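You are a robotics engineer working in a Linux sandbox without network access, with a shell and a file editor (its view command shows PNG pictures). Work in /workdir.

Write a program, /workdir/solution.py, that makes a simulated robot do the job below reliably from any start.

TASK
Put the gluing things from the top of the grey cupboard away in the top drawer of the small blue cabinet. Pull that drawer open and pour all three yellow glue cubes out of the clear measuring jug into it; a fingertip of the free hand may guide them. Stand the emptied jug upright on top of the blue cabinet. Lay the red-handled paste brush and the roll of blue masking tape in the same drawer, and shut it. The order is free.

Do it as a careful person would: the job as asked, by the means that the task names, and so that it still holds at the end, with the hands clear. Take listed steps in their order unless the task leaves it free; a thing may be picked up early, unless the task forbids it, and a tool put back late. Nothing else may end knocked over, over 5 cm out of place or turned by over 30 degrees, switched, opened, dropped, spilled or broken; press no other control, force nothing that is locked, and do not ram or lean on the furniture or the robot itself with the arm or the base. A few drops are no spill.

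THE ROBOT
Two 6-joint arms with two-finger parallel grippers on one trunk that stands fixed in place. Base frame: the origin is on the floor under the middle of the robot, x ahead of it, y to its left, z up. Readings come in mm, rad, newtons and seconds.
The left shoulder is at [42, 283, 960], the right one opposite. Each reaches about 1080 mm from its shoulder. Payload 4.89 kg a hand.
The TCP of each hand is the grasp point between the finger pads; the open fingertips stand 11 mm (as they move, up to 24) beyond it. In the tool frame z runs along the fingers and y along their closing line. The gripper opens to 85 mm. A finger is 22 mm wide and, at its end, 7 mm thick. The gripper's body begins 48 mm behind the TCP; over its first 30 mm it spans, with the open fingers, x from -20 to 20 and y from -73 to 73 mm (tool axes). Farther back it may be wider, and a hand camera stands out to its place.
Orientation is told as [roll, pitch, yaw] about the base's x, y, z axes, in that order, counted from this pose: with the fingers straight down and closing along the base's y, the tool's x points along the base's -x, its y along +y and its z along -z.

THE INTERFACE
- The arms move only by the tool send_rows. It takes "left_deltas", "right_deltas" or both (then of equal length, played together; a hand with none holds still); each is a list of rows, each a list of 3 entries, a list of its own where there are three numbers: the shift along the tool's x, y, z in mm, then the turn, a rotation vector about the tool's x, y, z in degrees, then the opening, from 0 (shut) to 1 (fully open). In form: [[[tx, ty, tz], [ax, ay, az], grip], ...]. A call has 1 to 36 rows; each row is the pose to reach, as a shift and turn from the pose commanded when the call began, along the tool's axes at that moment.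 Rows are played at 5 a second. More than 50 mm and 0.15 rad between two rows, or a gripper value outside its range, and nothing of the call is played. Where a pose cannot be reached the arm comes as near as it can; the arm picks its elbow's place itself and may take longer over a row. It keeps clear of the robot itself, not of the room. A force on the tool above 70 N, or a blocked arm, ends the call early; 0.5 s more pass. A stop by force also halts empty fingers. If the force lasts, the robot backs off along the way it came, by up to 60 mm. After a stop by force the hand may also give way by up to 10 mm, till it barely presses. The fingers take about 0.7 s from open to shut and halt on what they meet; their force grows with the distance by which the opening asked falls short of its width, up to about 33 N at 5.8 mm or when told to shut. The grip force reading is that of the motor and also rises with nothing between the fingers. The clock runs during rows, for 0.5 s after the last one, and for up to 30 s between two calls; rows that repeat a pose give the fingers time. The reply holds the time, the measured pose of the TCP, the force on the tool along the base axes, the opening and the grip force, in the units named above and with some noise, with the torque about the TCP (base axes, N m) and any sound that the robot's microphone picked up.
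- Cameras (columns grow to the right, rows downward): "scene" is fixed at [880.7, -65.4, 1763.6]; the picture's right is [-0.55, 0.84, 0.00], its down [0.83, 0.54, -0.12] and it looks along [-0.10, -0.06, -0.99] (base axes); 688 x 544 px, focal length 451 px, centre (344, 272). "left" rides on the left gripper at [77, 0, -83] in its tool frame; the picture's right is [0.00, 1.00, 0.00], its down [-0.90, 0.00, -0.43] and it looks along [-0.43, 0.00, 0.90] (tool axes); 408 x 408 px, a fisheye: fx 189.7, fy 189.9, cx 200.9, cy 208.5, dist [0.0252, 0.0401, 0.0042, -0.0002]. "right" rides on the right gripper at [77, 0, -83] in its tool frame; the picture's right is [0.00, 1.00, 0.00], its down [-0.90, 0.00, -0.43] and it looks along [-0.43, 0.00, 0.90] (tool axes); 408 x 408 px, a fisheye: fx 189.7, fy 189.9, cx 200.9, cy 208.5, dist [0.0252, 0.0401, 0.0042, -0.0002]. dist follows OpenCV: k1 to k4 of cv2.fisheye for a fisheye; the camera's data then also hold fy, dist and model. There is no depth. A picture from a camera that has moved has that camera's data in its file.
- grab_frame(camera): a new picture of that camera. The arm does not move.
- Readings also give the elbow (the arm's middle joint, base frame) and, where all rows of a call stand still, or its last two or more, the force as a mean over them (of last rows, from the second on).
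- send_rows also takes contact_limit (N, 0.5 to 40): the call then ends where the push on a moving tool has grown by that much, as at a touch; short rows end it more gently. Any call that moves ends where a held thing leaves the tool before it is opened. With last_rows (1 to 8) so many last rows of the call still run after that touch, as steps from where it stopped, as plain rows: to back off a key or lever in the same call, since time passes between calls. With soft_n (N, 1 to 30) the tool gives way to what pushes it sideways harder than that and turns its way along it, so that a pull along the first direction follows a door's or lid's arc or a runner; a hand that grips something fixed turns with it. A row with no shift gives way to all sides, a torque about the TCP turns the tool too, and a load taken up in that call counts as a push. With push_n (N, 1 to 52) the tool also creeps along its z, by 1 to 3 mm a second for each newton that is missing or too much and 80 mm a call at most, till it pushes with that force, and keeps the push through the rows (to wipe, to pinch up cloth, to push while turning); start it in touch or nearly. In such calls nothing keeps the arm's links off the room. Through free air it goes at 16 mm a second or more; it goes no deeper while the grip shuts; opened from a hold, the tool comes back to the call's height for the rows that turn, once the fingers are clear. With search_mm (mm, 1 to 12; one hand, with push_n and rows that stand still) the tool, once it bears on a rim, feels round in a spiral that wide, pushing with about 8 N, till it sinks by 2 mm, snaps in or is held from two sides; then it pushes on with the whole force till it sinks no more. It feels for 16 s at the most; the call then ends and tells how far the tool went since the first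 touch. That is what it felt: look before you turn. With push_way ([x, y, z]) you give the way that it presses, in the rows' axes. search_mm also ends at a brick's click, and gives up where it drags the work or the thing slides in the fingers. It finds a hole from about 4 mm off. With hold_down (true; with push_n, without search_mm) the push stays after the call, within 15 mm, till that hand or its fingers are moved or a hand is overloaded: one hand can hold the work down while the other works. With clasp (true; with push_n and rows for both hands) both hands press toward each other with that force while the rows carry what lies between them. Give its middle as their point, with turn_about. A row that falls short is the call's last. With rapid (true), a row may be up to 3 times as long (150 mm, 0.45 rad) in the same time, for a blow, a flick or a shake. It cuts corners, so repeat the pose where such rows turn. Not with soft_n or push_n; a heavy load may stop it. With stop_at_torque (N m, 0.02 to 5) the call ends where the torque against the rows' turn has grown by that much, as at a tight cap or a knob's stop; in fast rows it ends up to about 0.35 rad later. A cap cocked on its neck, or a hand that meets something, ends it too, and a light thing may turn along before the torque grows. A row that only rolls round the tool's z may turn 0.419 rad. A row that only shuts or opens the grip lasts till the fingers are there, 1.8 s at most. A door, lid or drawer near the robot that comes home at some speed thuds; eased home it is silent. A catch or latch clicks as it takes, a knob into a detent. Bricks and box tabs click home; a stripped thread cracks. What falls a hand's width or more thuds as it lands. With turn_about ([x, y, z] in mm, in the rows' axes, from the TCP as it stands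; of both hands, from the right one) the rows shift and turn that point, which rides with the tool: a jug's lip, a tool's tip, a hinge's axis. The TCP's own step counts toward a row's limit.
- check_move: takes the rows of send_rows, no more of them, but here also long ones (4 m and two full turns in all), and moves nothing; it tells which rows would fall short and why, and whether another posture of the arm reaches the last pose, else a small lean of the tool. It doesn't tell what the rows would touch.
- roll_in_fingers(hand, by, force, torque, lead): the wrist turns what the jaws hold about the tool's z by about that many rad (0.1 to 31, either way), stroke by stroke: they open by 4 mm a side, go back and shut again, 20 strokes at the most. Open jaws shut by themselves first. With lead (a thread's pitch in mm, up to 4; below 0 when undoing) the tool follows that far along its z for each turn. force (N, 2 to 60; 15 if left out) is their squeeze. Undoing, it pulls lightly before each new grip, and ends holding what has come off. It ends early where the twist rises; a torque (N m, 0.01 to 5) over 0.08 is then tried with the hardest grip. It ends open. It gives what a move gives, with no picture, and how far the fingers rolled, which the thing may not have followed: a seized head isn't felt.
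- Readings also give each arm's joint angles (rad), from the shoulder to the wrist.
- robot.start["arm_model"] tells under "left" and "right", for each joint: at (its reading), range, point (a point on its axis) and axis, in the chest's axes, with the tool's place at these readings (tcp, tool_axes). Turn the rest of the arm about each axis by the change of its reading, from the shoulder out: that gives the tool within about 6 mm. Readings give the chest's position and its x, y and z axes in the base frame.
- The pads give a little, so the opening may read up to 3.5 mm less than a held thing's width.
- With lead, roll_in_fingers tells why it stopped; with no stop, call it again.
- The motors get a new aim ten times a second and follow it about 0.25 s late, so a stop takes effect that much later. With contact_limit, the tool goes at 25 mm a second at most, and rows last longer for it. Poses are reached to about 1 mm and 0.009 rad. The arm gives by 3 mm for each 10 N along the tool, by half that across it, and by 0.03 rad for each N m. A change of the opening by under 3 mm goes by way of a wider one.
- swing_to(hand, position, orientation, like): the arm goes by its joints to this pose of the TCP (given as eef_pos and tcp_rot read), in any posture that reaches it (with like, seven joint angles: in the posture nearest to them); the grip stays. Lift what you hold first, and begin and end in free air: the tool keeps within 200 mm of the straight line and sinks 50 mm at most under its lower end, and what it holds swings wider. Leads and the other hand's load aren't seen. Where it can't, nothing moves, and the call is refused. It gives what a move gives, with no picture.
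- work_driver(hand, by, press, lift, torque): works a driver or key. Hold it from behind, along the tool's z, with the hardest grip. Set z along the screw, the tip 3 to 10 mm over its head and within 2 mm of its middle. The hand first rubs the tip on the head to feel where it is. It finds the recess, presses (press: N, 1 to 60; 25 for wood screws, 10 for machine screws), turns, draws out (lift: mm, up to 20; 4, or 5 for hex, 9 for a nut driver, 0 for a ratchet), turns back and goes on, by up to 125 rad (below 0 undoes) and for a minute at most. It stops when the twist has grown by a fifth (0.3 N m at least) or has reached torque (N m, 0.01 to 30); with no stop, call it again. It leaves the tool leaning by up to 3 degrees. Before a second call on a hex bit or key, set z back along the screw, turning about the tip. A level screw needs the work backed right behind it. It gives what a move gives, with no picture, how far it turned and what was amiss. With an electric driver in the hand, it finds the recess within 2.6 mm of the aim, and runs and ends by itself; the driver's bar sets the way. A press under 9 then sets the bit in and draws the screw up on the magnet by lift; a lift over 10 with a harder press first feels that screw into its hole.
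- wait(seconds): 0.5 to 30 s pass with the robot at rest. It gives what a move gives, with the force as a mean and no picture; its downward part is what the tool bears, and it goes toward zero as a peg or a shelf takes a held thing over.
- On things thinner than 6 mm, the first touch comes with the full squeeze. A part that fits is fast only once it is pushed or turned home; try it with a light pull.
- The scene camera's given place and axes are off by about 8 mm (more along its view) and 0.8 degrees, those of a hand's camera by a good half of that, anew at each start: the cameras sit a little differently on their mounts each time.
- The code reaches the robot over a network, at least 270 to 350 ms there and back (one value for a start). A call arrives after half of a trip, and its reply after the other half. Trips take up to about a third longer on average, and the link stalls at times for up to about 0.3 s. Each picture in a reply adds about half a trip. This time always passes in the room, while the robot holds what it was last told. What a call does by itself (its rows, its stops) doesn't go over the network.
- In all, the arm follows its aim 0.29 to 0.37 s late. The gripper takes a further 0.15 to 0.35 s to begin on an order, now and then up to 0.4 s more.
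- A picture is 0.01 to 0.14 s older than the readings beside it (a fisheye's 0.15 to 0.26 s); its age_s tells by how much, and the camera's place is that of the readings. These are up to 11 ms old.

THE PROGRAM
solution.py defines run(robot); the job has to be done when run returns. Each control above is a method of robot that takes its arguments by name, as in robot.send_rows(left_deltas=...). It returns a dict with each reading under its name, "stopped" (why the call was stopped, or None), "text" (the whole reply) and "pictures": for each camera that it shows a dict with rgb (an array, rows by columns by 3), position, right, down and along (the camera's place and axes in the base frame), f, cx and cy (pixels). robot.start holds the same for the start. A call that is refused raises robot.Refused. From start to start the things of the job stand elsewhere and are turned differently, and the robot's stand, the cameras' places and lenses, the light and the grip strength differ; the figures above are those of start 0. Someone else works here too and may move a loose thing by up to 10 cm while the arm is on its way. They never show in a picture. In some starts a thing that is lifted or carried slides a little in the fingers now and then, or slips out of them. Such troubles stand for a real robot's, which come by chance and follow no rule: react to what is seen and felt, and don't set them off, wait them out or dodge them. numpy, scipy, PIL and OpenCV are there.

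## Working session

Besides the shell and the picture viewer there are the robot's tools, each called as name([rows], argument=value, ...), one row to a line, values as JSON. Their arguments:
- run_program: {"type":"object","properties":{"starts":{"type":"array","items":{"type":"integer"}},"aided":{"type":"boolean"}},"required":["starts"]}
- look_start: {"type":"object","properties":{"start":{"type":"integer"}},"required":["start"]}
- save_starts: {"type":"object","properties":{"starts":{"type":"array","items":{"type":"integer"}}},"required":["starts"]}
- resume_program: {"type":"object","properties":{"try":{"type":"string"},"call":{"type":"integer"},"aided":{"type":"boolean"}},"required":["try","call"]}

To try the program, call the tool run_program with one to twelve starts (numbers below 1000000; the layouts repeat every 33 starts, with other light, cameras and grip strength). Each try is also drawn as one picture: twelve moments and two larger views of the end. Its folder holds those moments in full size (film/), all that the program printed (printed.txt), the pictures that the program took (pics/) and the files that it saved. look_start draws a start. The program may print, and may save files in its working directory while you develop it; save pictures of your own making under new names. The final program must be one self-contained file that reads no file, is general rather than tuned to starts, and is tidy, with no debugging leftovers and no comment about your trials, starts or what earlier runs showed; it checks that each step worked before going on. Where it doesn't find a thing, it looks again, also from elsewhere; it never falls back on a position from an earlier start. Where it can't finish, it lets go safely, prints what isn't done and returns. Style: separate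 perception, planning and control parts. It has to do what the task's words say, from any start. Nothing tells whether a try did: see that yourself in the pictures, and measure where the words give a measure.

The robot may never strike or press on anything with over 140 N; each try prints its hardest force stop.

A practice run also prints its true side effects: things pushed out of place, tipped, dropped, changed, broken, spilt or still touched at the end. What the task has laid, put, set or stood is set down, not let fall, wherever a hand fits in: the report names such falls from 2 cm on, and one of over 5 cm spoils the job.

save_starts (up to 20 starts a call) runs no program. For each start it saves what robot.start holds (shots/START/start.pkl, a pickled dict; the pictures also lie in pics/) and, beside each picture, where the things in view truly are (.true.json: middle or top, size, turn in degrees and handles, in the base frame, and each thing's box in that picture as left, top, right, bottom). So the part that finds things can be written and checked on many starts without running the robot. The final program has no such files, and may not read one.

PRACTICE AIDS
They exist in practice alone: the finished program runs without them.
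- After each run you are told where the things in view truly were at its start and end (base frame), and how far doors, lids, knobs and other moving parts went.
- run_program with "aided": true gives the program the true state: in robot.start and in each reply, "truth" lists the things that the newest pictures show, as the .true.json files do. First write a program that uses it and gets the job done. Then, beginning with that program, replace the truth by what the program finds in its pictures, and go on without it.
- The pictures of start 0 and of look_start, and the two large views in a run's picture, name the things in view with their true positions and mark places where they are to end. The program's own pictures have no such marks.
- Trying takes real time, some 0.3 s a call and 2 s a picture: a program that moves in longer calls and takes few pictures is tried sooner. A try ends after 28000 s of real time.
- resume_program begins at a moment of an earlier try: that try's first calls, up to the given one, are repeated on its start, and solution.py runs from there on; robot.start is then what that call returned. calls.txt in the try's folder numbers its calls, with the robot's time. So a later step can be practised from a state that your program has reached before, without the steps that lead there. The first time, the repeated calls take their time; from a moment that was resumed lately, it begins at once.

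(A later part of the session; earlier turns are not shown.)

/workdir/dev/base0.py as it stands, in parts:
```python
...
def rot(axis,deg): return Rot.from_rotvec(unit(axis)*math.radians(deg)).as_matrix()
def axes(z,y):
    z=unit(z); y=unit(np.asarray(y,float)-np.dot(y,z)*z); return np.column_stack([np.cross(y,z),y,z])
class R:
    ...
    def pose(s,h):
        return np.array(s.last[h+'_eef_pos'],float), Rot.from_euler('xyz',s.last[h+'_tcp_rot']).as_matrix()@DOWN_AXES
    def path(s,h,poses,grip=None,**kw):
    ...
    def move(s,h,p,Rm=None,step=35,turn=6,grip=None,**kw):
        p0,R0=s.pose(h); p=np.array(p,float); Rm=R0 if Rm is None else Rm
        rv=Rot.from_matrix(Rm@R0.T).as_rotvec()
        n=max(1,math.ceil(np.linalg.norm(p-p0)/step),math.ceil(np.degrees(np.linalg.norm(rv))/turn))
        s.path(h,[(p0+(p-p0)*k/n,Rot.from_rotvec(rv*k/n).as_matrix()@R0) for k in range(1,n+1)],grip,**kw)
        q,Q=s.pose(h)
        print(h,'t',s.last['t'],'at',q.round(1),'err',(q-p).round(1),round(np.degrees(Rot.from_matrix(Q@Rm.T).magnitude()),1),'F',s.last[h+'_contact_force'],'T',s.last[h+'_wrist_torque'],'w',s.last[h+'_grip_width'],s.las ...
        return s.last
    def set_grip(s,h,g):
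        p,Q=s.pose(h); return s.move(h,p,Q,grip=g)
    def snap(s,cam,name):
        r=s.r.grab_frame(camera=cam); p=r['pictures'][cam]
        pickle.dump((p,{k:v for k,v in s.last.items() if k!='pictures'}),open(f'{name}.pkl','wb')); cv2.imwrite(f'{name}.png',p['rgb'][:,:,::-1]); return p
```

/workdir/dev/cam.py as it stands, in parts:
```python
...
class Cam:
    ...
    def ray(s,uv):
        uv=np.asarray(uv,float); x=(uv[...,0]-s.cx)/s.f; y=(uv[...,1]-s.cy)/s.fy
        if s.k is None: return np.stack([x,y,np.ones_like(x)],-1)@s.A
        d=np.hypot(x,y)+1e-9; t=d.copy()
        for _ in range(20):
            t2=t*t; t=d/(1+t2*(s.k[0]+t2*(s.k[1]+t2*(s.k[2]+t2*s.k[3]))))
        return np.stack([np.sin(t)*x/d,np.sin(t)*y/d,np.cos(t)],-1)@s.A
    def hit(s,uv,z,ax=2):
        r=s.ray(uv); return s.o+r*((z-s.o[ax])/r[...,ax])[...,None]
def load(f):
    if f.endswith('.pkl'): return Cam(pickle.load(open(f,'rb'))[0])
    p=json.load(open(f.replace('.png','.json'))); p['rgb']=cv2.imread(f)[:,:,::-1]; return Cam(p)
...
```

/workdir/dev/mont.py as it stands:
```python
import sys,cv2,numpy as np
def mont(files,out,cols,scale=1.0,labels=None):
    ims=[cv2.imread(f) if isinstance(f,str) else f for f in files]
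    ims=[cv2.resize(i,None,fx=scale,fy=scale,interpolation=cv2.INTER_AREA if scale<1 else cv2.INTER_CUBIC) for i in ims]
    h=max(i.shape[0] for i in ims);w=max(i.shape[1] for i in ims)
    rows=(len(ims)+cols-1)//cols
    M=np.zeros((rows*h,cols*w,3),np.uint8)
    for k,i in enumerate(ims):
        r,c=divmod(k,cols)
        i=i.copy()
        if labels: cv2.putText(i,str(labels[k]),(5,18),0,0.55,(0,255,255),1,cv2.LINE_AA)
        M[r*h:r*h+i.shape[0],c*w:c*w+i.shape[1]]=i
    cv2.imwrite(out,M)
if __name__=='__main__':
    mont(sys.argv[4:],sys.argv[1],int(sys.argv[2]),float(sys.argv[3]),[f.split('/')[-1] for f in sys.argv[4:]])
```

```bash
cd /workdir; d=runs/004_start0; head -14 $d/printed.txt | cut -c1-150; python3 dev/mont.py dev/m.png 3 1.4 $d/a1.png $d/a2.png $d/a3.png $d/a4.png $d/a5.png $d/a6.png; python3 -c "
import pickle
print([t for t in pickle.load(open('$d/s.pkl','rb'))[1]['truth'] if 'drawer' in t['name']])"
```

```text
[[-0.          0.81915204  0.57357644]
 [ 1.          0.          0.        ]
 [ 0.          0.57357644 -0.81915204]]
left t 4.2 at [529.5 217.6 733.9] err [ 0.7 -2.4  1.7] 0.1 F [0.5, -1.0, -0.1] T [0.01, 0.02, 0.01] w 34.6 0.2 q [ 0.2   0.76  0.    2.41  3.77  1.68 
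left t 6.9 at [618.8 221.2 599.8] err [-1.8  1.2 -1.3] 0.1 F [0.1, -0.2, 0.2] T [-0.01, 0.0, 0.01] w 34.6 0.1 q [ 0.15  1.15  0.    2.05  3.81  1.66 -
left t 10.7 at [652.3 220.7 556.1] err [0.2 0.7 0. ] 0.3 F [0.7, 0.3, 0.2] T [0.02, -0.02, 0.0] w 34.6 0.0 q [ 0.14  1.26  0.    1.91  3.78  1.65 -1.4
left t 13.1 at [651.9 220.8 556. ] err [-0.4  0.1 -0.1] 0.2 F [-2.5, 0.4, -0.1] T [0.01, -0.02, -0.17] w 12.1 32.8 q [ 0.14  1.26  0.    1.91  3.78  1
left t 15.6 at [652.5 221.  556.3] err [0.6 0.2 0.3] 0.2 F [-0.1, 0.9, 0.3] T [0.02, -0.01, 0.03] w 14.7 0.0 q [ 0.14  1.26  0.    1.91  3.77  1.65 -1
left t 17.2 at [610.6 219.9 557.7] err [ 1.1 -0.1  1.4] 0.4 F [2.3, 0.7, 3.0] T [-0.03, -0.04, 0.0] w 14.9 2.3 q [ 0.15  1.22  0.    2.    3.75  1.64 
left t 18.9 at [568.4 220.1 556.4] err [ 1.5  0.1 -0.1] 0.3 F [3.6, 0.4, 3.0] T [-0.03, -0.04, 0.02] w 14.9 2.2 q [ 0.16  1.18  0.    2.09  3.71  1.64
left t 20.5 at [522.4 219.8 556.4] err [-1.9 -0.2 -0.3] 0.2 F [2.4, 0.4, 2.4] T [0.02, -0.03, 0.0] w 14.9 2.1 q [ 0.17  1.15  0.    2.18  3.67  1.63 -
left t 22.1 at [482.3 219.8 556.8] err [ 0.6 -0.2 -0. ] 0.3 F [2.9, 1.5, 2.0] T [0.0, -0.03, 0.01] w 14.9 1.9 q [ 0.18  1.11  0.    2.26  3.62  1.61 -
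left t 23.8 at [438.6 219.7 556.9] err [-0.5 -0.3 -0. ] 0.3 F [3.1, 1.3, 0.2] T [-0.04, -0.01, 0.04] w 14.9 1.2 q [ 0.19  1.09  0.    2.33  3.58  1.6 
left t 25.4 at [396.6 220.5 556.9] err [ 0.   0.5 -0.1] 0.7 F [2.5, -1.9, 2.8] T [0.07, -0.36, -0.07] w 15.5 2.7 q [ 0.2   1.09  0.    2.39  3.58  1.5
[{'name': 'top drawer', 'centre': [518.0, 220.0, 537.0], 'handles': [[360.0, 220.0, 552.0]], 'moves': 'slides', 'axis': [-1.0, 0.0, 0.0], 'now': 295.1, 'shut_open': [0.0, 315.0]}, {'name': 'top drawer inside', 'top': [591.0, 220.0, 516.0], 'size': [200.0, 342.0], 'yaw': -90.0}, {'name': 'drawer cabinet top', 'top': [895.0, 220.0, 620.0], 'size': [256.0, 376.0], 'yaw': -90.0}]
```

View /workdir/dev/m.png

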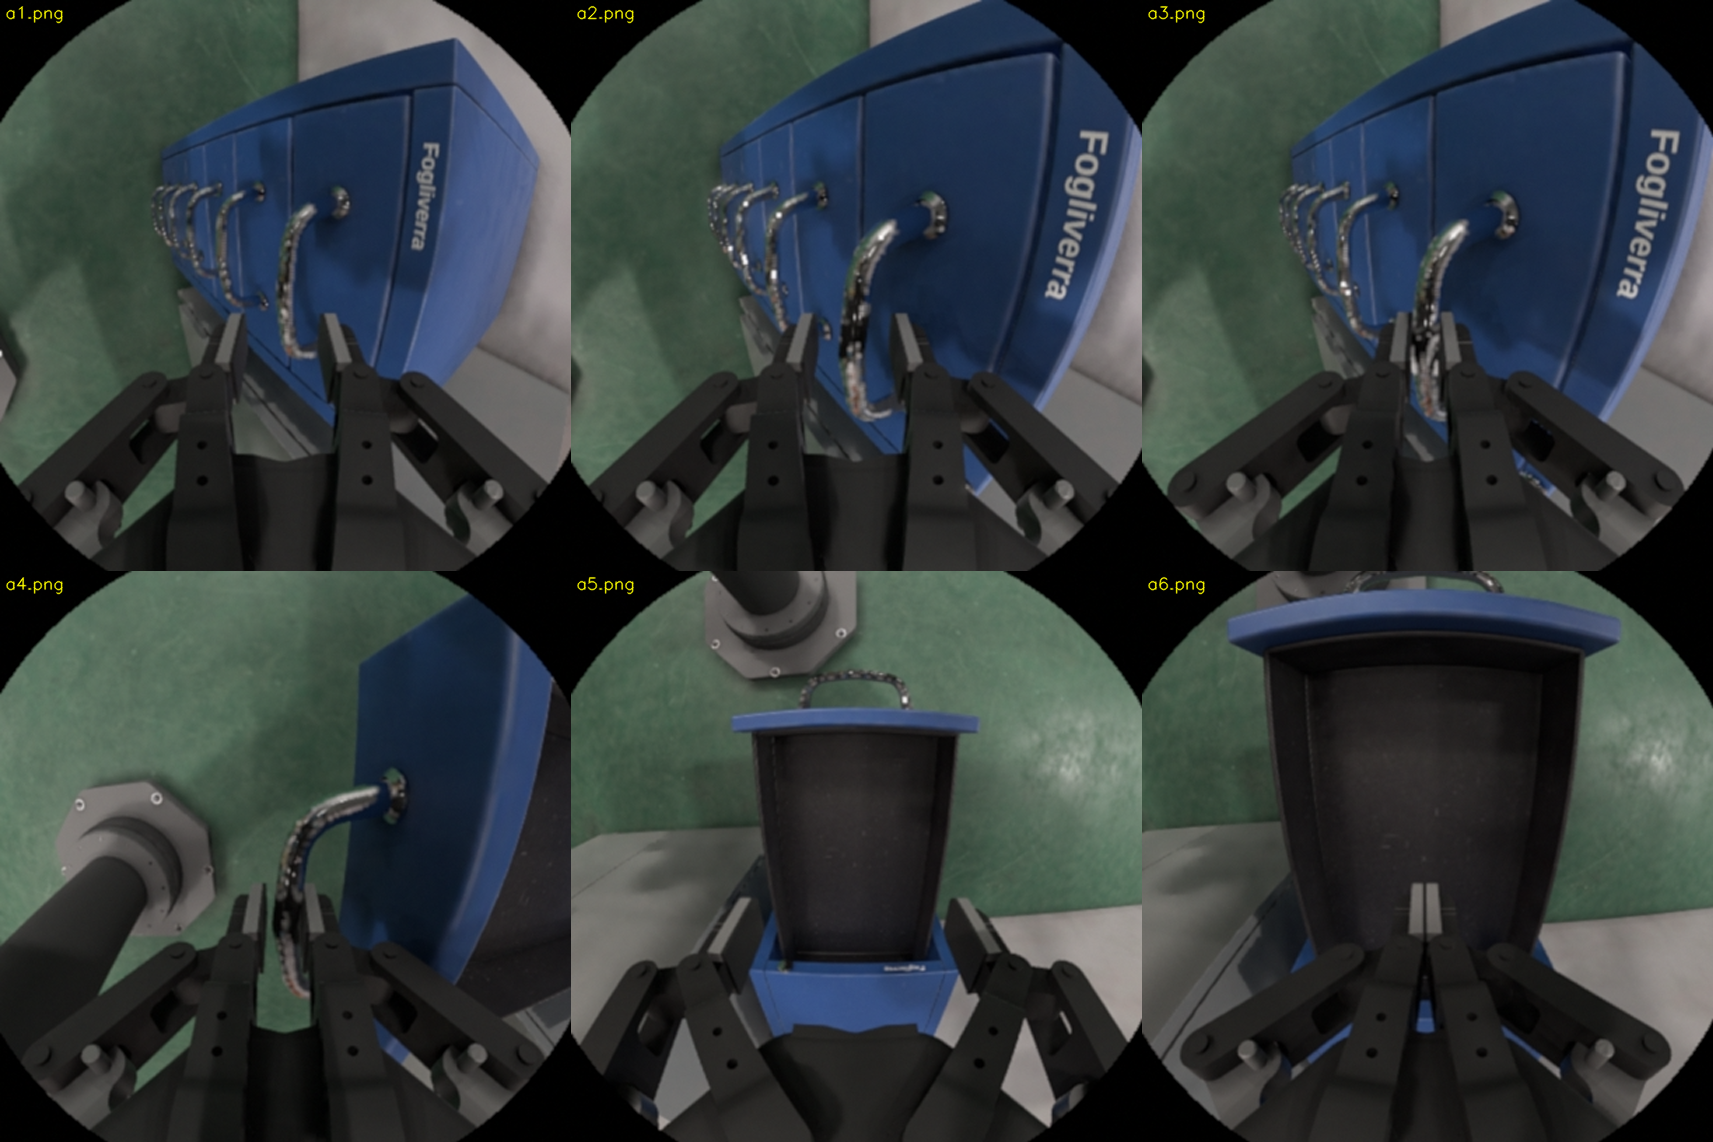

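```bash
cd /workdir; python3 -c "
import sys; sys.path.insert(0,'dev')
from cam import *; from mont import mont
d='runs/004_start0/'
a=load(d+'a5.pkl'); b=load(d+'a6.pkl')
def tri(cs,uvs):
    A=np.zeros((3,3));y=np.zeros(3)
    for c,uv in zip(cs,uvs):
        r=c.ray(uv); r/=np.linalg.norm(r); M=np.eye(3)-np.outer(r,r); A+=M; y+=M@c.o
    return np.linalg.solve(A,y).round(1)
f=lambda x,y,c:np.array([(x-571*c)/1.4-0.15,(y-571)/1.4-0.15])
for p,q in [((753,733),(1264,650)),((959,733),(1585,652)),((732,717),(1229,621)),((979,717),(1620,620)),((732,729),(1230,645)),((979,730),(1620,643))]:
    print(tri([a,b],[f(*p,1),f(*q,2)]))
for z in (560,570,580): print(z,b.hit([f(1264,650,2),f(1585,652,2),f(1283,800,2),f(1575,800,2)],z).round())
print(b.hit([f(1305,675,2),f(1545,675,2)],516).round())
"
cat > dev/kin.py <<'E'
import numpy as np, math
class Kin:
    def __init__(s,hand):
        s.m=np.array([1,1 if hand=='right' else -1,1.0]); s.b=np.array([60,-420,960.0])
    def ik(s,p,R,sign=1):
        p=p*s.m; z=R[:,2]*s.m; x=R[:,0]*s.m
        w=p-242*z-s.b; r=math.hypot(w[0],w[1]); q0=math.atan2(w[1],w[0])-math.asin(min(1,134/r))
        f=np.array([math.cos(q0),math.sin(q0),0]); n=np.array([-f[1],f[0],0]); U=np.array([0,0,1.])
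        q5=sign*math.acos(z@n); dn=(z-math.cos(q5)*n)/math.sin(q5); th=math.atan2(-dn@f,-dn[2]); a=math.cos(th)*f-math.sin(th)*U
        w1=w-100*a; X,Z=w1@f,w1[2]; D=math.hypot(X,Z); c=(D*D-425**2-392**2)/(2*425*392)
        q3=math.acos(max(-1,min(1,c))); q1=math.atan2(X,Z)-math.atan2(392*math.sin(q3),425+392*math.cos(q3))
        q4=(q1+q3-th+1.3)%(2*math.pi)-1.3; q6=math.atan2(x@np.cross(z,-a),x@-a)
        return np.array([q0,q1,q3,q4,q5,q6]).round(2),round(D),((w1+s.b)*s.m).round()
E
python3 -c "
import sys; sys.path.insert(0,'dev')
from kin import *; from base0 import *
print(Kin('right').ik(np.array([854.4,-309.7,910.6]),axes([0,0.87,-0.5],[-1,0,0])),'[-0.29  0.91 1.04  1.49  0.59 -2.11]')
print(Kin('left').ik(np.array([600.7,329.5,640.2]),axes([0.3,-0.5,-0.77],[0.5,1,0])),'[-0.37  0.94 2.19  3.27  0.93 -0.88]')
k=Kin('right')
for phi in (0,15,30):
  Q=axes([math.cos(math.radians(phi)),0,-math.sin(math.radians(phi))],[0,1,0])
  print(phi,k.ik(np.array([845,-245,900.]),Q))
  for t in (0,45,90,135,170):
    G=rot([0,0,1],35)@rot([1,0,0],-t); lip=np.array([560,220,570.]); lip[2]+=max(0,110-t)*2
    p=lip+G@np.array([-9,-165,-45.]); print('  ',t,p.round(),k.ik(p,G@Q))
"
```

```text
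[410.5 116.2 575.6]
[410.2 323.7 572.3]
[393.8 102.3 592.5]
[393.9 334.3 594.1]
[405.1  97.2 584.7]
[406.2 337.4 590.4]
560 [[404. 107. 560.]
 [406. 332. 560.]
 [516. 111. 560.]
 [516. 336. 560.]]
570 [[408. 113. 570.]
 [410. 326. 570.]
 [514. 117. 570.]
 [514. 330. 570.]]
580 [[412. 119. 580.]
 [414. 320. 580.]
 [513. 123. 580.]
 [512. 323. 580.]]
[[415. 119. 516.]
 [415. 321. 516.]]
(array([-0.29,  0.91,  1.04,  1.48,  0.59, -2.11]), 710, array([ 769., -494., 1076.])) [-0.29  0.91 1.04  1.49  0.59 -2.11]
(array([-0.37,  0.94,  2.19,  3.26,  0.93, -0.88]), 375, array([433., 419., 820.])) [-0.37  0.94 2.19  3.27  0.93 -0.88]
0 (array([0.07, 1.11, 1.57, 4.25, 1.65, 0.  ]), 577, array([ 603., -245.,  800.]))
   0 [647.  80. 745.] (array([ 0.49,  1.42,  1.48,  4.47,  1.45, -0.  ]), 602, array([449., -59., 645.]))
   45 [638.  93. 785.] (array([ 0.52,  1.33,  1.55,  4.44,  1.48, -0.79]), 585, array([440., -46., 685.]))
   90 [578. 178. 775.] (array([ 0.72,  1.37,  1.44,  4.38,  1.68, -1.57]), 614, array([380.,  39., 675.]))
   135 [504. 284. 718.] (array([ 0.94,  1.55,  1.12,  4.24,  1.9 , -2.36]), 692, array([306., 146., 618.]))
   170 [464. 342. 643.] (array([ 1.05,  1.8 ,  0.71,  4.09,  2.01, -2.97]), 766, array([266., 203., 543.]))
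15 (array([0.07, 0.95, 1.68, 3.94, 1.64, 0.02]), 545, array([ 585., -247.,  866.]))
   0 [647.  80. 745.] (array([ 0.49,  1.25,  1.65,  4.21,  1.46, -0.03]), 555, array([433., -67., 711.]))
   45 [638.  93. 785.] (array([ 0.61,  1.22,  1.62,  4.23,  1.75, -0.77]), 564, array([406., -15., 731.]))
   90 [578. 178. 775.] (array([ 0.83,  1.4 ,  1.33,  4.3 ,  2.05, -1.57]), 643, array([351.,  95., 675.]))
   135 [504. 284. 718.] (array([ 1.  ,  1.74,  0.76,  4.28,  2.14, -2.46]), 759, array([299., 205., 577.]))
   170 [464. 342. 643.] (array([ 1.06,  2.18,  0.  ,  4.04,  2.04, -3.1 ]), 833, array([280., 241., 485.]))
30 (array([0.07, 0.81, 1.71, 3.57, 1.63, 0.04]), 537, array([ 585., -249.,  934.]))
   0 [647.  80. 745.] (array([ 0.5 ,  1.1 ,  1.74,  3.88,  1.47, -0.06]), 528, array([431., -65., 780.]))
   45 [638.  93. 785.] (array([ 0.68,  1.13,  1.63,  3.93,  2.  , -0.68]), 561, array([387.,  19., 778.]))
   90 [578. 178. 775.] (array([ 0.91,  1.45,  1.14,  4.17,  2.4 , -1.57]), 688, array([337., 157., 675.]))
   135 [504. 284. 718.] (array([ 1.05,  2.09,  0.  ,  4.17,  2.33, -2.65]), 837, array([308., 276., 546.]))
   170 [464. 342. 643.] (array([1.05, 2.19, 0.  , 4.34, 2.04, 3.05]), 901, array([307., 286., 440.]))
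```

```bash
cd /workdir; cat dev/base0.py > solution.py; cat >> solution.py <<'E'
def run(robot):
    r=R(robot)
    def tr():
        for t in r.r.grab_frame(camera='scene')['truth']:
            if 'jug' in t['name'] or 'cube' in t['name']: print('   ',t['name'][:8],t['centre'],t.get('yaw'),t.get('tilt'))
    r.move('left',[450,600,1000])
    phi=math.radians(15); Q=axes([math.cos(phi),0,-math.sin(phi)],[0,1,0])
    g=np.array([854-10,-245,905.])
    r.move('right',g-Q[:,2]*130,Q,grip=0.33); r.snap('right','a0')
    r.move('right',g-Q[:,2]*50,Q); r.snap('right','a1')
    r.move('right',g,Q,step=10,contact_limit=3); r.snap('right','a2')
    r.set_grip('right',0); r.snap('right','a3'); tr()
    r.move('right',g+[0,0,40],Q,step=10); print(robot.wait(seconds=1)['right_contact_force']); tr()
    r.move('right',[640,-200,945],Q)
    def P(t,zl):
        G=rot([0,0,1],25)@rot([1,0,0],-t); return np.array([570,230,zl])+G@np.array([-10,-170,-40.]),G@Q
    r.move('right',*P(0,900)); r.move('right',*P(45,720)); tr()
    for t,z in ((75,650),(95,610),(105,590),(115,575),(125,565),(135,565),(145,565)):
        r.move('right',*P(t,z),step=20,turn=3); print(t,r.last.get('sound'),[l for l in r.last['text'].split('\n') if 'sound' in l or 'hear' in l]); tr(); r.snap('right',f'p{t}')
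E
```

```text
(no output)
```

resume_program(try="004_start0", call=31, aided=true)

```text
start 0: the program ran to its end; ended at 100 s after 38 calls; force stops 0; side effects: jug tipped; jug is still touched; cabinet drawer6 is still touched; picture: runs/005_start0/film.png
truly, at the start (base frame, mm): top drawer middle [813.0, 220.0, 537.0], slid to 0.0 (shut 0.0, open 315.0); measuring jug middle [854.0, -165.0, 872.0], turned -90.0 degrees; jelly glue cube middle [842.0, -130.0, 816.0], turned 90.0 degrees; jelly glue cube middle [842.0, -170.0, 816.0], turned 90.0 degrees; jelly glue cube middle [878.0, -150.0, 816.0], turned 90.0 degrees; drawer cabinet top top [895.0, 220.0, 620.0], turned -90.0 degrees; paste brush middle [860.0, -438.0, 808.0], turned -167.0 degrees; masking tape middle [1019.0, -277.0, 812.0], turned 149.0 degrees
truly, at the end (base frame, mm): 
truly, parts that move: top drawer slides from 0 (shut) to 315 (open) mm: 0 at the start, 0 to 315 on the way, 315 at the end; second drawer slides from 0 (shut) to 315 (open) mm: 0 at the start, 0 to 0 on the way, 0 at the end; third drawer slides from 0 (shut) to 315 (open) mm: 0 at the start, 0 to 0 on the way, 0 at the end; fourth drawer slides from 0 (shut) to 315 (open) mm: 0 at the start, 0 to 0 on the way, 0 at the end; fifth drawer slides from 0 (shut) to 315 (open) mm: 0 at the start, 0 to 0 on the way, 0 at the end; left low cupboard door turns from 0 (shut) to 108 (open) degrees: 0 at the start, 0 to 0 on the way, 0 at the end
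 716.0] -65.0 77
    jelly gl [622.0, 95.0, 666.0] 151.0 81
    jelly gl [624.0, 90.0, 698.0] 151.0 81
    jelly gl [653.0, 108.0, 680.0] 121.0 85
right t 85.1 at [570.1 203.  782.4] err [-1.4 -0.1 -0.4] 0.2 F [0.0, -0.3, -2.3] T [0.16, 0.09, 0.0] w 9.6 32.9 q [ 0.92  1.45  0.    1.13  4.18  2.32 -1.67] []
95 None []
    measurin [597.0, 169.0, 706.0] 115.0 97
    jelly gl [613.0, 110.0, 673.0] -95.0 101
    jelly gl [610.0, 116.0, 705.0] -95.0 101
    jelly gl [643.0, 127.0, 687.0] -67.0 104
STOP stopped in row 4 (right hand): the arm was blocked; the commanded pose is now the measured one
right t 88.1 at [561.7 224.9 769.6] err [ 3.  -5.7  5. ] 1.8 F [0.4, 0.4, -2.4] T [0.15, 0.1, 0.03] w 9.6 32.7 q [ 0.95  1.53  0.    0.99  4.18  2.34 -1.85] []
105 None []
    measurin [593.0, 181.0, 700.0] 115.0 105
    jelly gl [611.0, 119.0, 677.0] -83.0 109
    jelly gl [606.0, 129.0, 707.0] -83.0 109
    jelly gl [639.0, 137.0, 690.0] -67.0 113
STOP stopped in row 3 (right hand): the arm was blocked; the commanded pose is now the measured one
right t 90.7 at [560.9 232.3 768.1] err [ 15.  -25.7  22.1] 9.5 F [-0.8, -0.3, -2.5] T [0.18, 0.07, -0.04] w 9.6 32.3 q [ 0.96  1.56  0.    0.93  4.17  2.35 -1.91] []
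115 None []
    measurin [593.0, 186.0, 701.0] 116.0 107
    jelly gl [611.0, 123.0, 680.0] -81.0 112
    jelly gl [605.0, 134.0, 710.0] -81.0 112
    jelly gl [639.0, 142.0, 694.0] -66.0 115
STOP stopped in row 3 (right hand): the arm was blocked; the commanded pose is now the measured one
right t 93.2 at [558.9 237.4 768.2] err [ 25.3 -47.   41. ] 17.5 F [0.8, 0.6, -3.0] T [0.2, 0.08, -0.02] w 9.6 32.9 q [ 0.97  1.58  0.    0.9   4.17  2.36 -1.95] []
125 None []
    measurin [593.0, 189.0, 702.0] 116.0 109
    jelly gl [608.0, 131.0, 684.0] -74.0 132
    jelly gl [598.0, 151.0, 708.0] -74.0 132
    jelly gl [635.0, 153.0, 695.0] -72.0 135
STOP stopped in row 3 (right hand): the arm was blocked (forearm on something outside); the commanded pose is now the measured one
right t 95.8 at [560.1 242.3 769.1] err [ 38.  -66.8  55.6] 25.1 F [-0.4, -1.3, -2.9] T [0.09, -0.01, 0.01] w 9.6 32.6 q [ 0.97  1.61  0.    0.83  4.17  2.37 -2.01] []
135 None ['heard: thud']
STOP stopped in row 3 (right hand): the arm was blocked (forearm on something outside); the commanded pose is now the measured one
right t 98.5 at [560.7 249.2 769.1] err [ 48.9 -82.   73.8] 31.9 F [0.1, -0.7, -2.4] T [0.12, 0.05, -0.01] w 9.6 33.0 q [ 0.98  1.63  0.    0.78  4.16  2.37 -2.08] []
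145 None []
```

```bash
cd /workdir; d=runs/005_start0; head -30 $d/printed.txt | cut -c1-150; python3 dev/mont.py dev/m.png 4 1.1 $d/a0.png $d/a1.png $d/a2.png $d/a3.png $d/p75.png $d/p115.png $d/p125.png $d/p135.png
```

```text
left t 52.6 at [449.8 602.  999.1] err [-0.2  2.  -0.9] 0.1 F [-0.4, 0.6, -1.4] T [-0.03, 0.0, -0.03] w 85.0 0.1 q [-0.75 -0.14  0.    2.07  1.94  1.5
right t 56.2 at [ 718.2 -245.4  939.1] err [-0.2 -0.4  0.5] 0.3 F [0.7, 1.0, -0.9] T [0.0, -0.02, 0.01] w 28.2 0.0 q [0.09 0.73 0.   2.08 4.11 1.66 0.
right t 58.5 at [ 796.6 -244.6  917.7] err [ 0.9  0.4 -0.2] 0.3 F [0.6, 0.6, -0.8] T [0.01, 0.0, 0.02] w 28.2 0.1 q [0.08 0.86 0.   1.84 4.01 1.65 0.0
right t 62.1 at [ 843.2 -245.9  905.8] err [-0.8 -0.9  0.8] 0.3 F [-0.3, -0.5, -0.2] T [0.0, 0.01, -0.03] w 28.2 0.0 q [0.07 0.93 0.   1.69 3.94 1.64 
right t 64.3 at [ 843.5 -245.8  906.3] err [0.3 0.1 0.5] 1.3 F [0.1, 0.2, 1.3] T [0.48, 0.04, 0.0] w 10.0 32.3 q [0.07 0.93 0.   1.69 3.94 1.63 0.03] 
    measurin [854.0, -165.0, 873.0] -90.0 0
    jelly gl [842.0, -130.0, 816.0] 90.0 0
    jelly gl [842.0, -170.0, 816.0] 90.0 0
    jelly gl [878.0, -150.0, 816.0] 90.0 0
right t 67.4 at [ 843.8 -243.8  944.1] err [-0.2  1.2 -0.9] 0.8 F [-0.5, 0.2, -3.1] T [-0.22, 0.05, -0.02] w 9.6 33.2 q [0.08 0.86 0.   1.7  3.87 1.65
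[0.7, 0.1, -2.6]
    measurin [854.0, -165.0, 907.0] -90.0 3
    jelly gl [842.0, -133.0, 849.0] 90.0 3
    jelly gl [842.0, -173.0, 851.0] 90.0 3
    jelly gl [878.0, -153.0, 850.0] 90.0 3
right t 72.2 at [ 641.3 -196.7  947.2] err [1.3 3.3 2.2] 0.5 F [0.1, 0.5, -2.2] T [-0.21, 0.03, -0.02] w 9.6 32.7 q [0.24 0.67 0.   2.21 4.19 1.81 0.0
right t 75.0 at [630.2  69.8 857.2] err [-2.6 -1.9 -2.8] 0.4 F [-0.1, -0.3, -2.5] T [-0.19, -0.05, 0.01] w 9.6 32.9 q [0.57 0.99 0.   1.81 4.11 1.7  0
right t 77.7 at [624.1  91.7 813. ] err [0.4 0.5 1.1] 0.3 F [-0.8, 0.9, -1.8] T [-0.05, -0.01, -0.02] w 9.6 32.7 q [ 0.7   1.17  0.    1.62  4.16  2. 
    measurin [621.0, 124.0, 731.0] -65.0 47
    jelly gl [618.0, 106.0, 664.0] 124.0 47
    jelly gl [626.0, 85.0, 688.0] 121.0 47
    jelly gl [653.0, 111.0, 675.0] 115.0 47
right t 81.5 at [596.4 149.7 803.2] err [ 0.5 -1.2 -0.7] 0.4 F [-0.2, -0.3, -2.8] T [0.05, 0.08, -0.01] w 9.6 33.1 q [ 0.83  1.3   0.    1.39  4.18  2
75 None []
    measurin [612.0, 141.0, 716.0] -65.0 77
    jelly gl [622.0, 95.0, 666.0] 151.0 81
    jelly gl [624.0, 90.0, 698.0] 151.0 81
    jelly gl [653.0, 108.0, 680.0] 121.0 85
right t 85.1 at [570.1 203.  782.4] err [-1.4 -0.1 -0.4] 0.2 F [0.0, -0.3, -2.3] T [0.16, 0.09, 0.0] w 9.6 32.9 q [ 0.92  1.45  0.    1.13  4.18  2.32
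95 None []
```

View /workdir/dev/m.png

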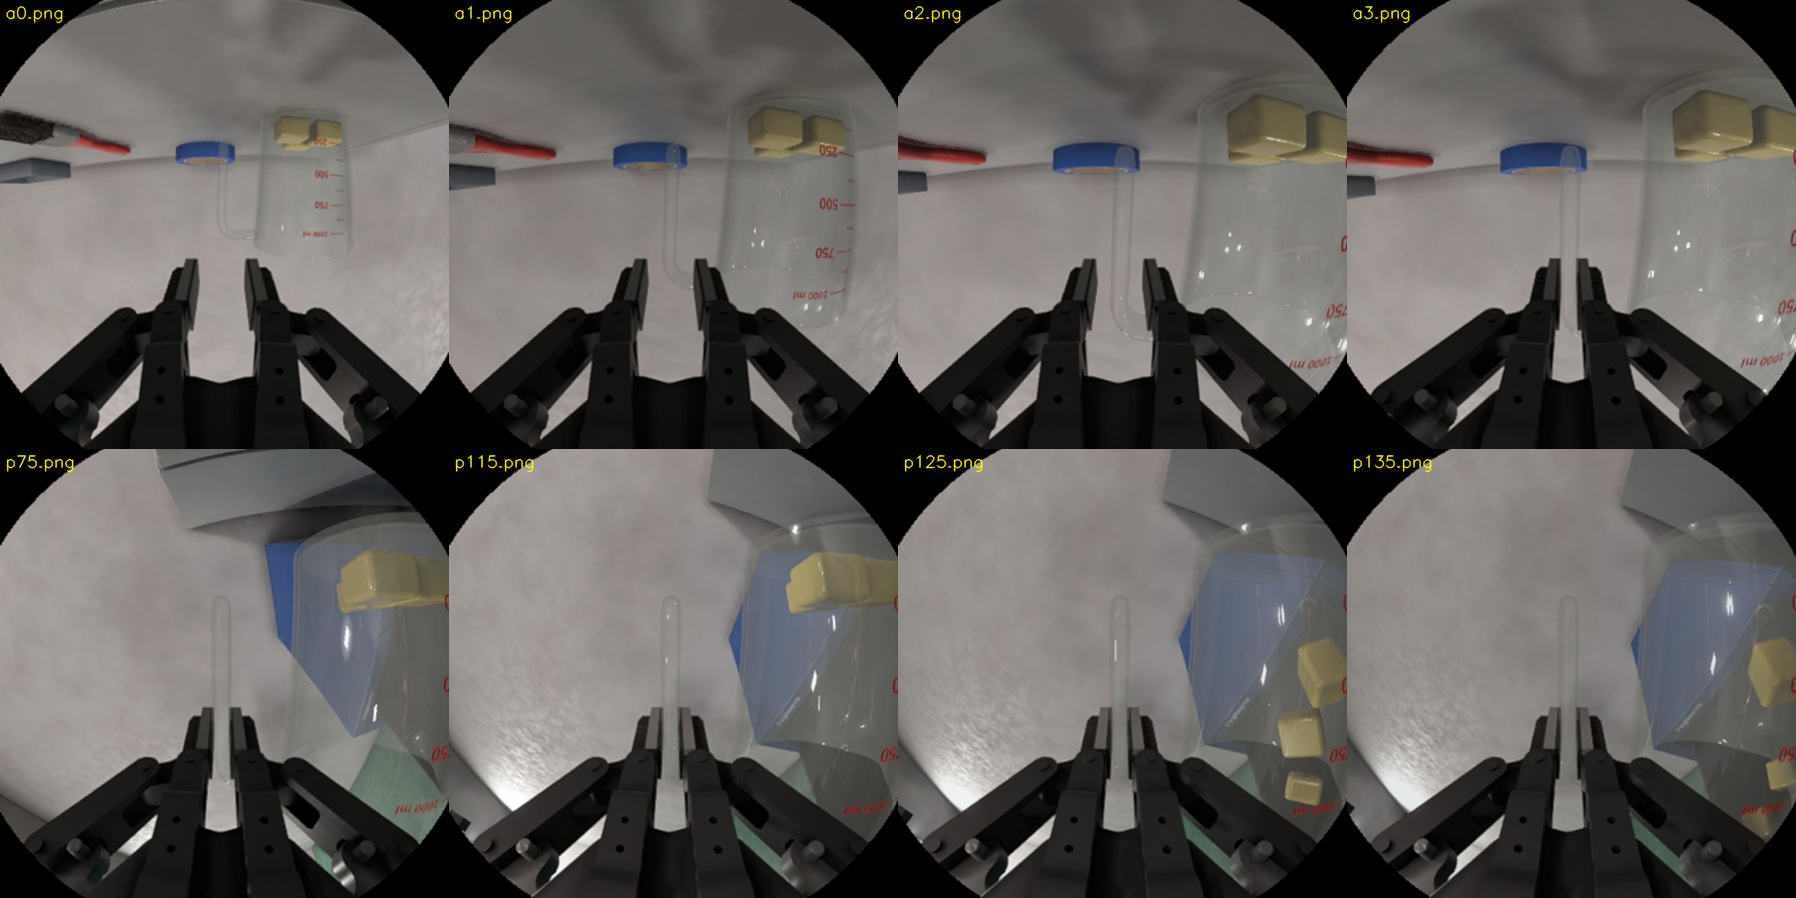

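View /workdir/runs/005_start0/film.png

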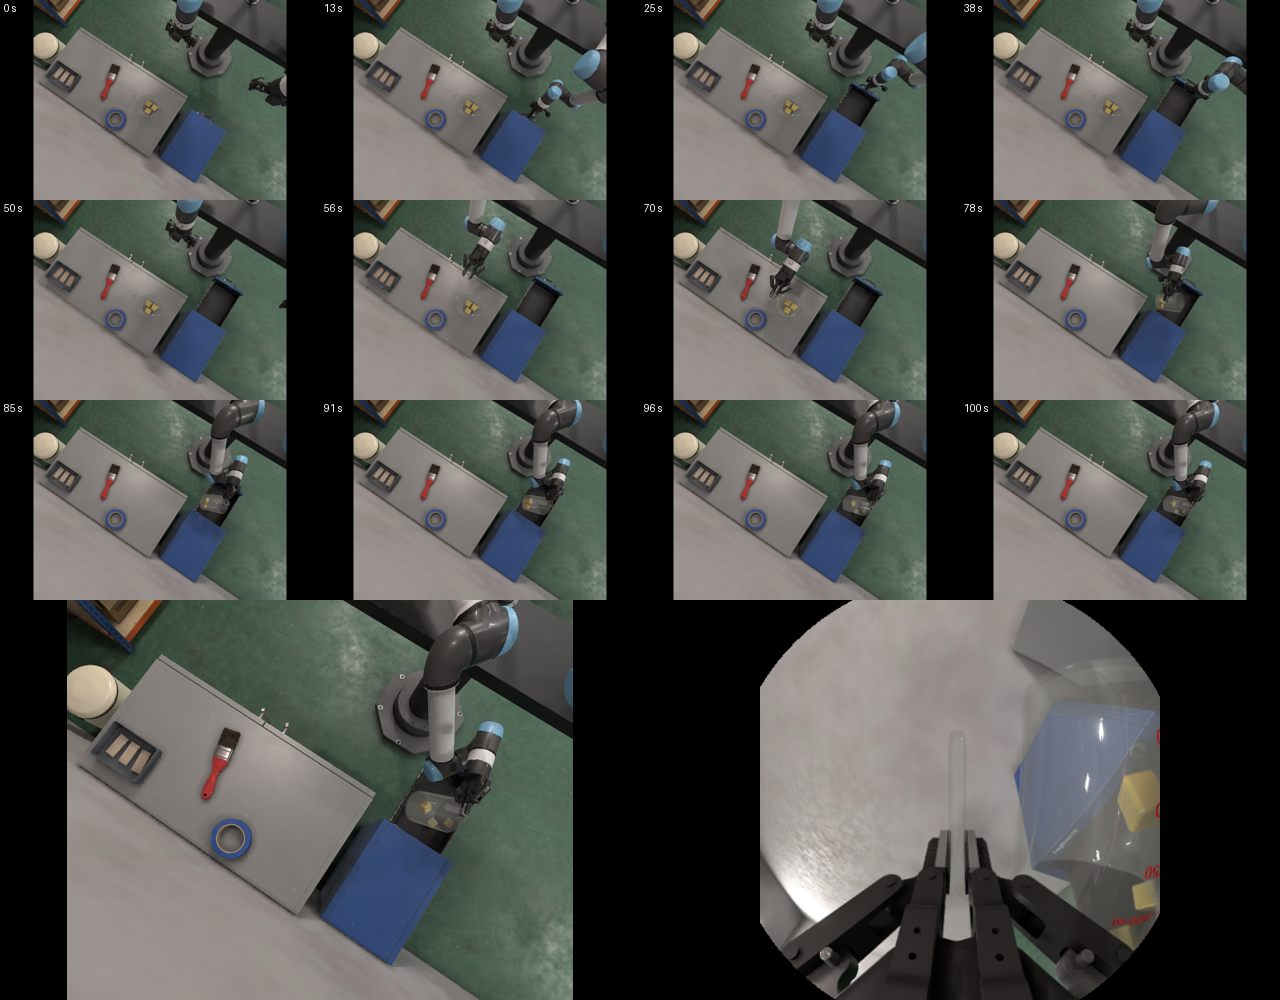

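```bash
cd /workdir; cat >> dev/kin.py <<'E'
    def fk(s,q):
        q0,q1,q3,q4,q5,q6=q
        f=np.array([math.cos(q0),math.sin(q0),0]); n=np.array([-f[1],f[0],0]); U=np.array([0,0,1.])
        th=q1+q3-q4; a=math.cos(th)*f-math.sin(th)*U; dn=-(math.sin(th)*f+math.cos(th)*U)
        w1=s.b+425*(math.sin(q1)*f+math.cos(q1)*U)+392*(math.sin(q1+q3)*f+math.cos(q1+q3)*U)
        z=math.sin(q5)*dn+math.cos(q5)*n; x=-math.cos(q6)*a+math.sin(q6)*np.cross(z,-a)
        p=(w1+134*n+100*a+242*z)*s.m; z=z*s.m; x=x*s.m
        return p,np.column_stack([x,np.cross(z,x),z])
E
cat dev/base0.py dev/kin.py > solution.py; cat >> solution.py <<'E'
def run(robot):
    r=R(robot); k=Kin('right')
    def tr():
        print('   ',[(t['centre'],t.get('tilt')) for t in r.r.grab_frame(camera='scene')['truth'] if 'jug' in t['name'] or 'cube' in t['name']])
    def swing(q):
        p,Q=k.fk(q); e=Rot.from_matrix(Q@DOWN_AXES).as_euler('xyz')
        try:
            r.last=robot.swing_to(hand='right',position=list(p),orientation=list(e),like=[q[0],q[1],0,*q[2:]])
            print('swing',r.last['t'],r.last['stopped'],np.round(q,2),r.last['right_joint angles'],(r.pose('right')[0]-p).round(1))
            return True
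        except robot.Refused as x: print('refused',x)
    r.move('left',[450,600,1000])
    phi=math.radians(5); Q=axes([math.cos(phi),0,-math.sin(phi)],[0,-1,0])
    g=np.array([854-10,-245,905.])
    q1=k.ik(g-Q[:,2]*130+[0,0,60],Q,-1)[0]; q0=np.delete(r.last['right_joint angles'],2)
    if not swing(q1):
        for f in (0.33,0.67,1): swing(q0+(q1-q0)*f)
    r.snap('right','a')
    r.move('right',g-Q[:,2]*130,Q,grip=0.33); r.snap('right','a0')
    r.move('right',g-Q[:,2]*50,Q); r.snap('right','a1')
    r.move('right',g,Q,step=10,contact_limit=3); r.snap('right','a2')
    r.set_grip('right',0); r.snap('right','a3')
    r.move('right',g+[0,0,40],Q,step=10); print(robot.wait(seconds=1)['right_contact_force']); tr()
    r.move('right',[640,-200,945],Q)
    def P(t,zl):
        G=rot([0,0,1],35)@rot([1,0,0],-t); return np.array([560,225,zl])+G@np.array([-10,-170,-40.]),G@Q
    r.move('right',*P(0,900)); r.move('right',*P(45,730))
    for t,z in ((75,640),(92,600),(100,585),(106,578),(112,570),(118,565),(126,560),(135,560),(145,560)):
        r.move('right',*P(t,z),step=15,turn=2); print(t,[l for l in r.last['text'].split('\n') if 'hear' in l]); tr()
        if t in(100,118,145): r.snap('right',f'p{t}')
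    for t,z in ((110,640),(75,700),(40,780),(0,830)): r.move('right',*P(t,z))
    G=rot([0,0,1],20); t=np.array([790,180,620])+G@[-10,-95,105]
    r.move('right',t+[0,0,50],G@Q); r.snap('right','c0'); r.move('right',t+[0,0,-15],step=4,contact_limit=2.5);tr()
    r.set_grip('right',0.33); tr(); r.move('right',r.pose('right')[0]-G@Q[:,2]*120); r.snap('right','c1'); r.snap('scene','c2')
E
```

```text
(no output)
```

resume_program(try="004_start0", call=31, aided=true)

```text
start 0: the program ran to its end; ended at 127 s after 51 calls; force stops 1, the hardest at 70 N; side effects: jug is still touched; picture: runs/006_start0/film.png
truly, at the start (base frame, mm): top drawer middle [813.0, 220.0, 537.0], slid to 0.0 (shut 0.0, open 315.0); measuring jug middle [854.0, -165.0, 872.0], turned -90.0 degrees; jelly glue cube middle [842.0, -130.0, 816.0], turned 90.0 degrees; jelly glue cube middle [842.0, -170.0, 816.0], turned 90.0 degrees; jelly glue cube middle [878.0, -150.0, 816.0], turned 90.0 degrees; drawer cabinet top top [895.0, 220.0, 620.0], turned -90.0 degrees; paste brush middle [860.0, -438.0, 808.0], turned -167.0 degrees; masking tape middle [1019.0, -277.0, 812.0], turned 149.0 degrees
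truly, at the end (base frame, mm): top drawer middle [508.0, 220.0, 537.0], slid to 305.1 (shut 0.0, open 315.0); measuring jug middle [569.0, 86.0, 724.0], turned -59.0 degrees; top drawer inside top [581.0, 220.0, 516.0], turned -90.0 degrees; jelly glue cube middle [591.0, 302.0, 531.0], turned -94.0 degrees; jelly glue cube middle [505.0, 289.0, 531.0], turned 13.0 degrees; jelly glue cube middle [470.0, 259.0, 527.0], turned -124.0 degrees; drawer cabinet top top [895.0, 220.0, 620.0], turned -90.0 degrees; paste brush middle [860.0, -438.0, 808.0], turned -167.0 degrees; masking tape middle [1019.0, -277.0, 812.0], turned 149.0 degrees; left low cupboard door middle [684.0, -201.0, 441.0], turned to 0.0 degrees (shut 0.0, open 108.0)
truly, parts that move: top drawer slides from 0 (shut) to 315 (open) mm: 0 at the start, 0 to 305.1 on the way, 305.1 at the end; second drawer slides from 0 (shut) to 315 (open) mm: 0 at the start, 0 to 0 on the way, 0 at the end; left low cupboard door turns from 0 (shut) to 108 (open) degrees: 0 at the start, 0 to 0 on the way, 0 at the end
 527.0], 0)]
right t 104.3 at [499.1 294.7 707.6] err [ 0.   0.1 -0.9] 0.1 F [-0.1, 0.1, -1.9] T [0.1, 0.1, -0.02] w 10.0 33.4 q [ 0.98  1.19  0.    1.36  1.05 -2.   -2.38] []
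135 []
    [([555.0, 234.0, 676.0], 137), ([591.0, 302.0, 531.0], 90), ([505.0, 289.0, 531.0], 90), ([470.0, 259.0, 527.0], 0)]
right t 107.0 at [484.8 314.5 690.5] err [-0.3 -0.   0.2] 0.4 F [-0.2, 0.3, -1.7] T [0.12, 0.12, -0.01] w 10.0 32.3 q [ 1.01  1.24  0.    1.3   1.05 -2.03 -2.57] []
145 []
    [([542.0, 250.0, 674.0], 147), ([591.0, 302.0, 531.0], 90), ([505.0, 289.0, 531.0], 90), ([470.0, 259.0, 527.0], 0)]
right t 110.3 at [538.9 237.1 812.9] err [-1.1  1.  -0.5] 0.1 F [0.8, -0.5, -1.4] T [0.06, 0.11, -0.04] w 10.0 32.3 q [ 0.88  0.93  0.    1.55  0.94 -1.92 -1.93] []
right t 112.7 at [600.9 150.8 852.9] err [ 1.7 -0.8 -1. ] 0.2 F [0.2, 1.1, -1.5] T [0.02, 0.04, 0.01] w 10.0 32.5 q [ 0.69  0.78  0.    1.68  0.87 -1.74 -1.31] []
right t 114.9 at [640.6  91.4 858.2] err [-0.7 -0.1 -0.4] 0.1 F [0.1, 0.5, -1.8] T [-0.05, -0.05, 0.0] w 10.0 33.0 q [ 0.55  0.72  0.    1.74  0.82 -1.56 -0.7 ] []
right t 117.4 at [649.6  80.5 790.7] err [0.3 0.5 0.7] 0.2 F [0.7, -0.5, -2.2] T [-0.13, -0.04, 0.01] w 10.0 32.6 q [ 0.49  0.84  0.    1.74  0.92 -1.45 -0.01] []
STOP stopped in row 4 (right hand): the force on the tool passed its limit at 70 N (the readings are from after the stop); the commanded pose is now the measured one
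right t 118.9 at [705.   86.6 786.1] err [-108.1   -0.7   11.1] 9.5 F [-1.4, 7.9, 1.3] T [-0.42, 0.06, -0.47] w 10.0 32.9 q [ 0.5   0.92  0.    1.57  0.83 -1.55 -0.  ] []
STOP stopped in row 2 (right hand): the force on the tool changed by as much as was asked; the commanded pose now lies on the row's line, as far along as the tool got
right t 120.8 at [695.9  83.2 786.3] err [-117.2   -4.1   76.3] 1.4 F [-1.3, 1.4, -3.0] T [-0.07, -0.08, -0.13] w 10.0 32.4 q [ 0.49  0.91  0.    1.61  0.87 -1.52  0.  ] []
    [([666.0, 159.0, 751.0], 2), ([591.0, 302.0, 531.0], 90), ([505.0, 289.0, 531.0], 90), ([470.0, 259.0, 527.0], 0)]
right t 123.0 at [695.7  83.7 786.7] err [-0.2  0.5  0.4] 0.3 F [-0.8, 2.2, -2.1] T [-0.05, -0.03, -0.09] w 28.6 0.4 q [ 0.49  0.91  0.    1.61  0.86 -1.52 -0.  ] []
    [([681.0, 129.0, 713.0], 35), ([591.0, 302.0, 531.0], 90), ([505.0, 289.0, 531.0], 90), ([470.0, 259.0, 527.0], 0)]
right t 125.3 at [584.3  41.1 798.4] err [ 0.9 -1.7  1.2] 0.1 F [0.4, -0.7, -1.6] T [-0.07, -0.02, -0.04] w 28.6 1.3 q [ 0.52  0.74  0.    1.97  1.06 -1.56  0.  ] []
```

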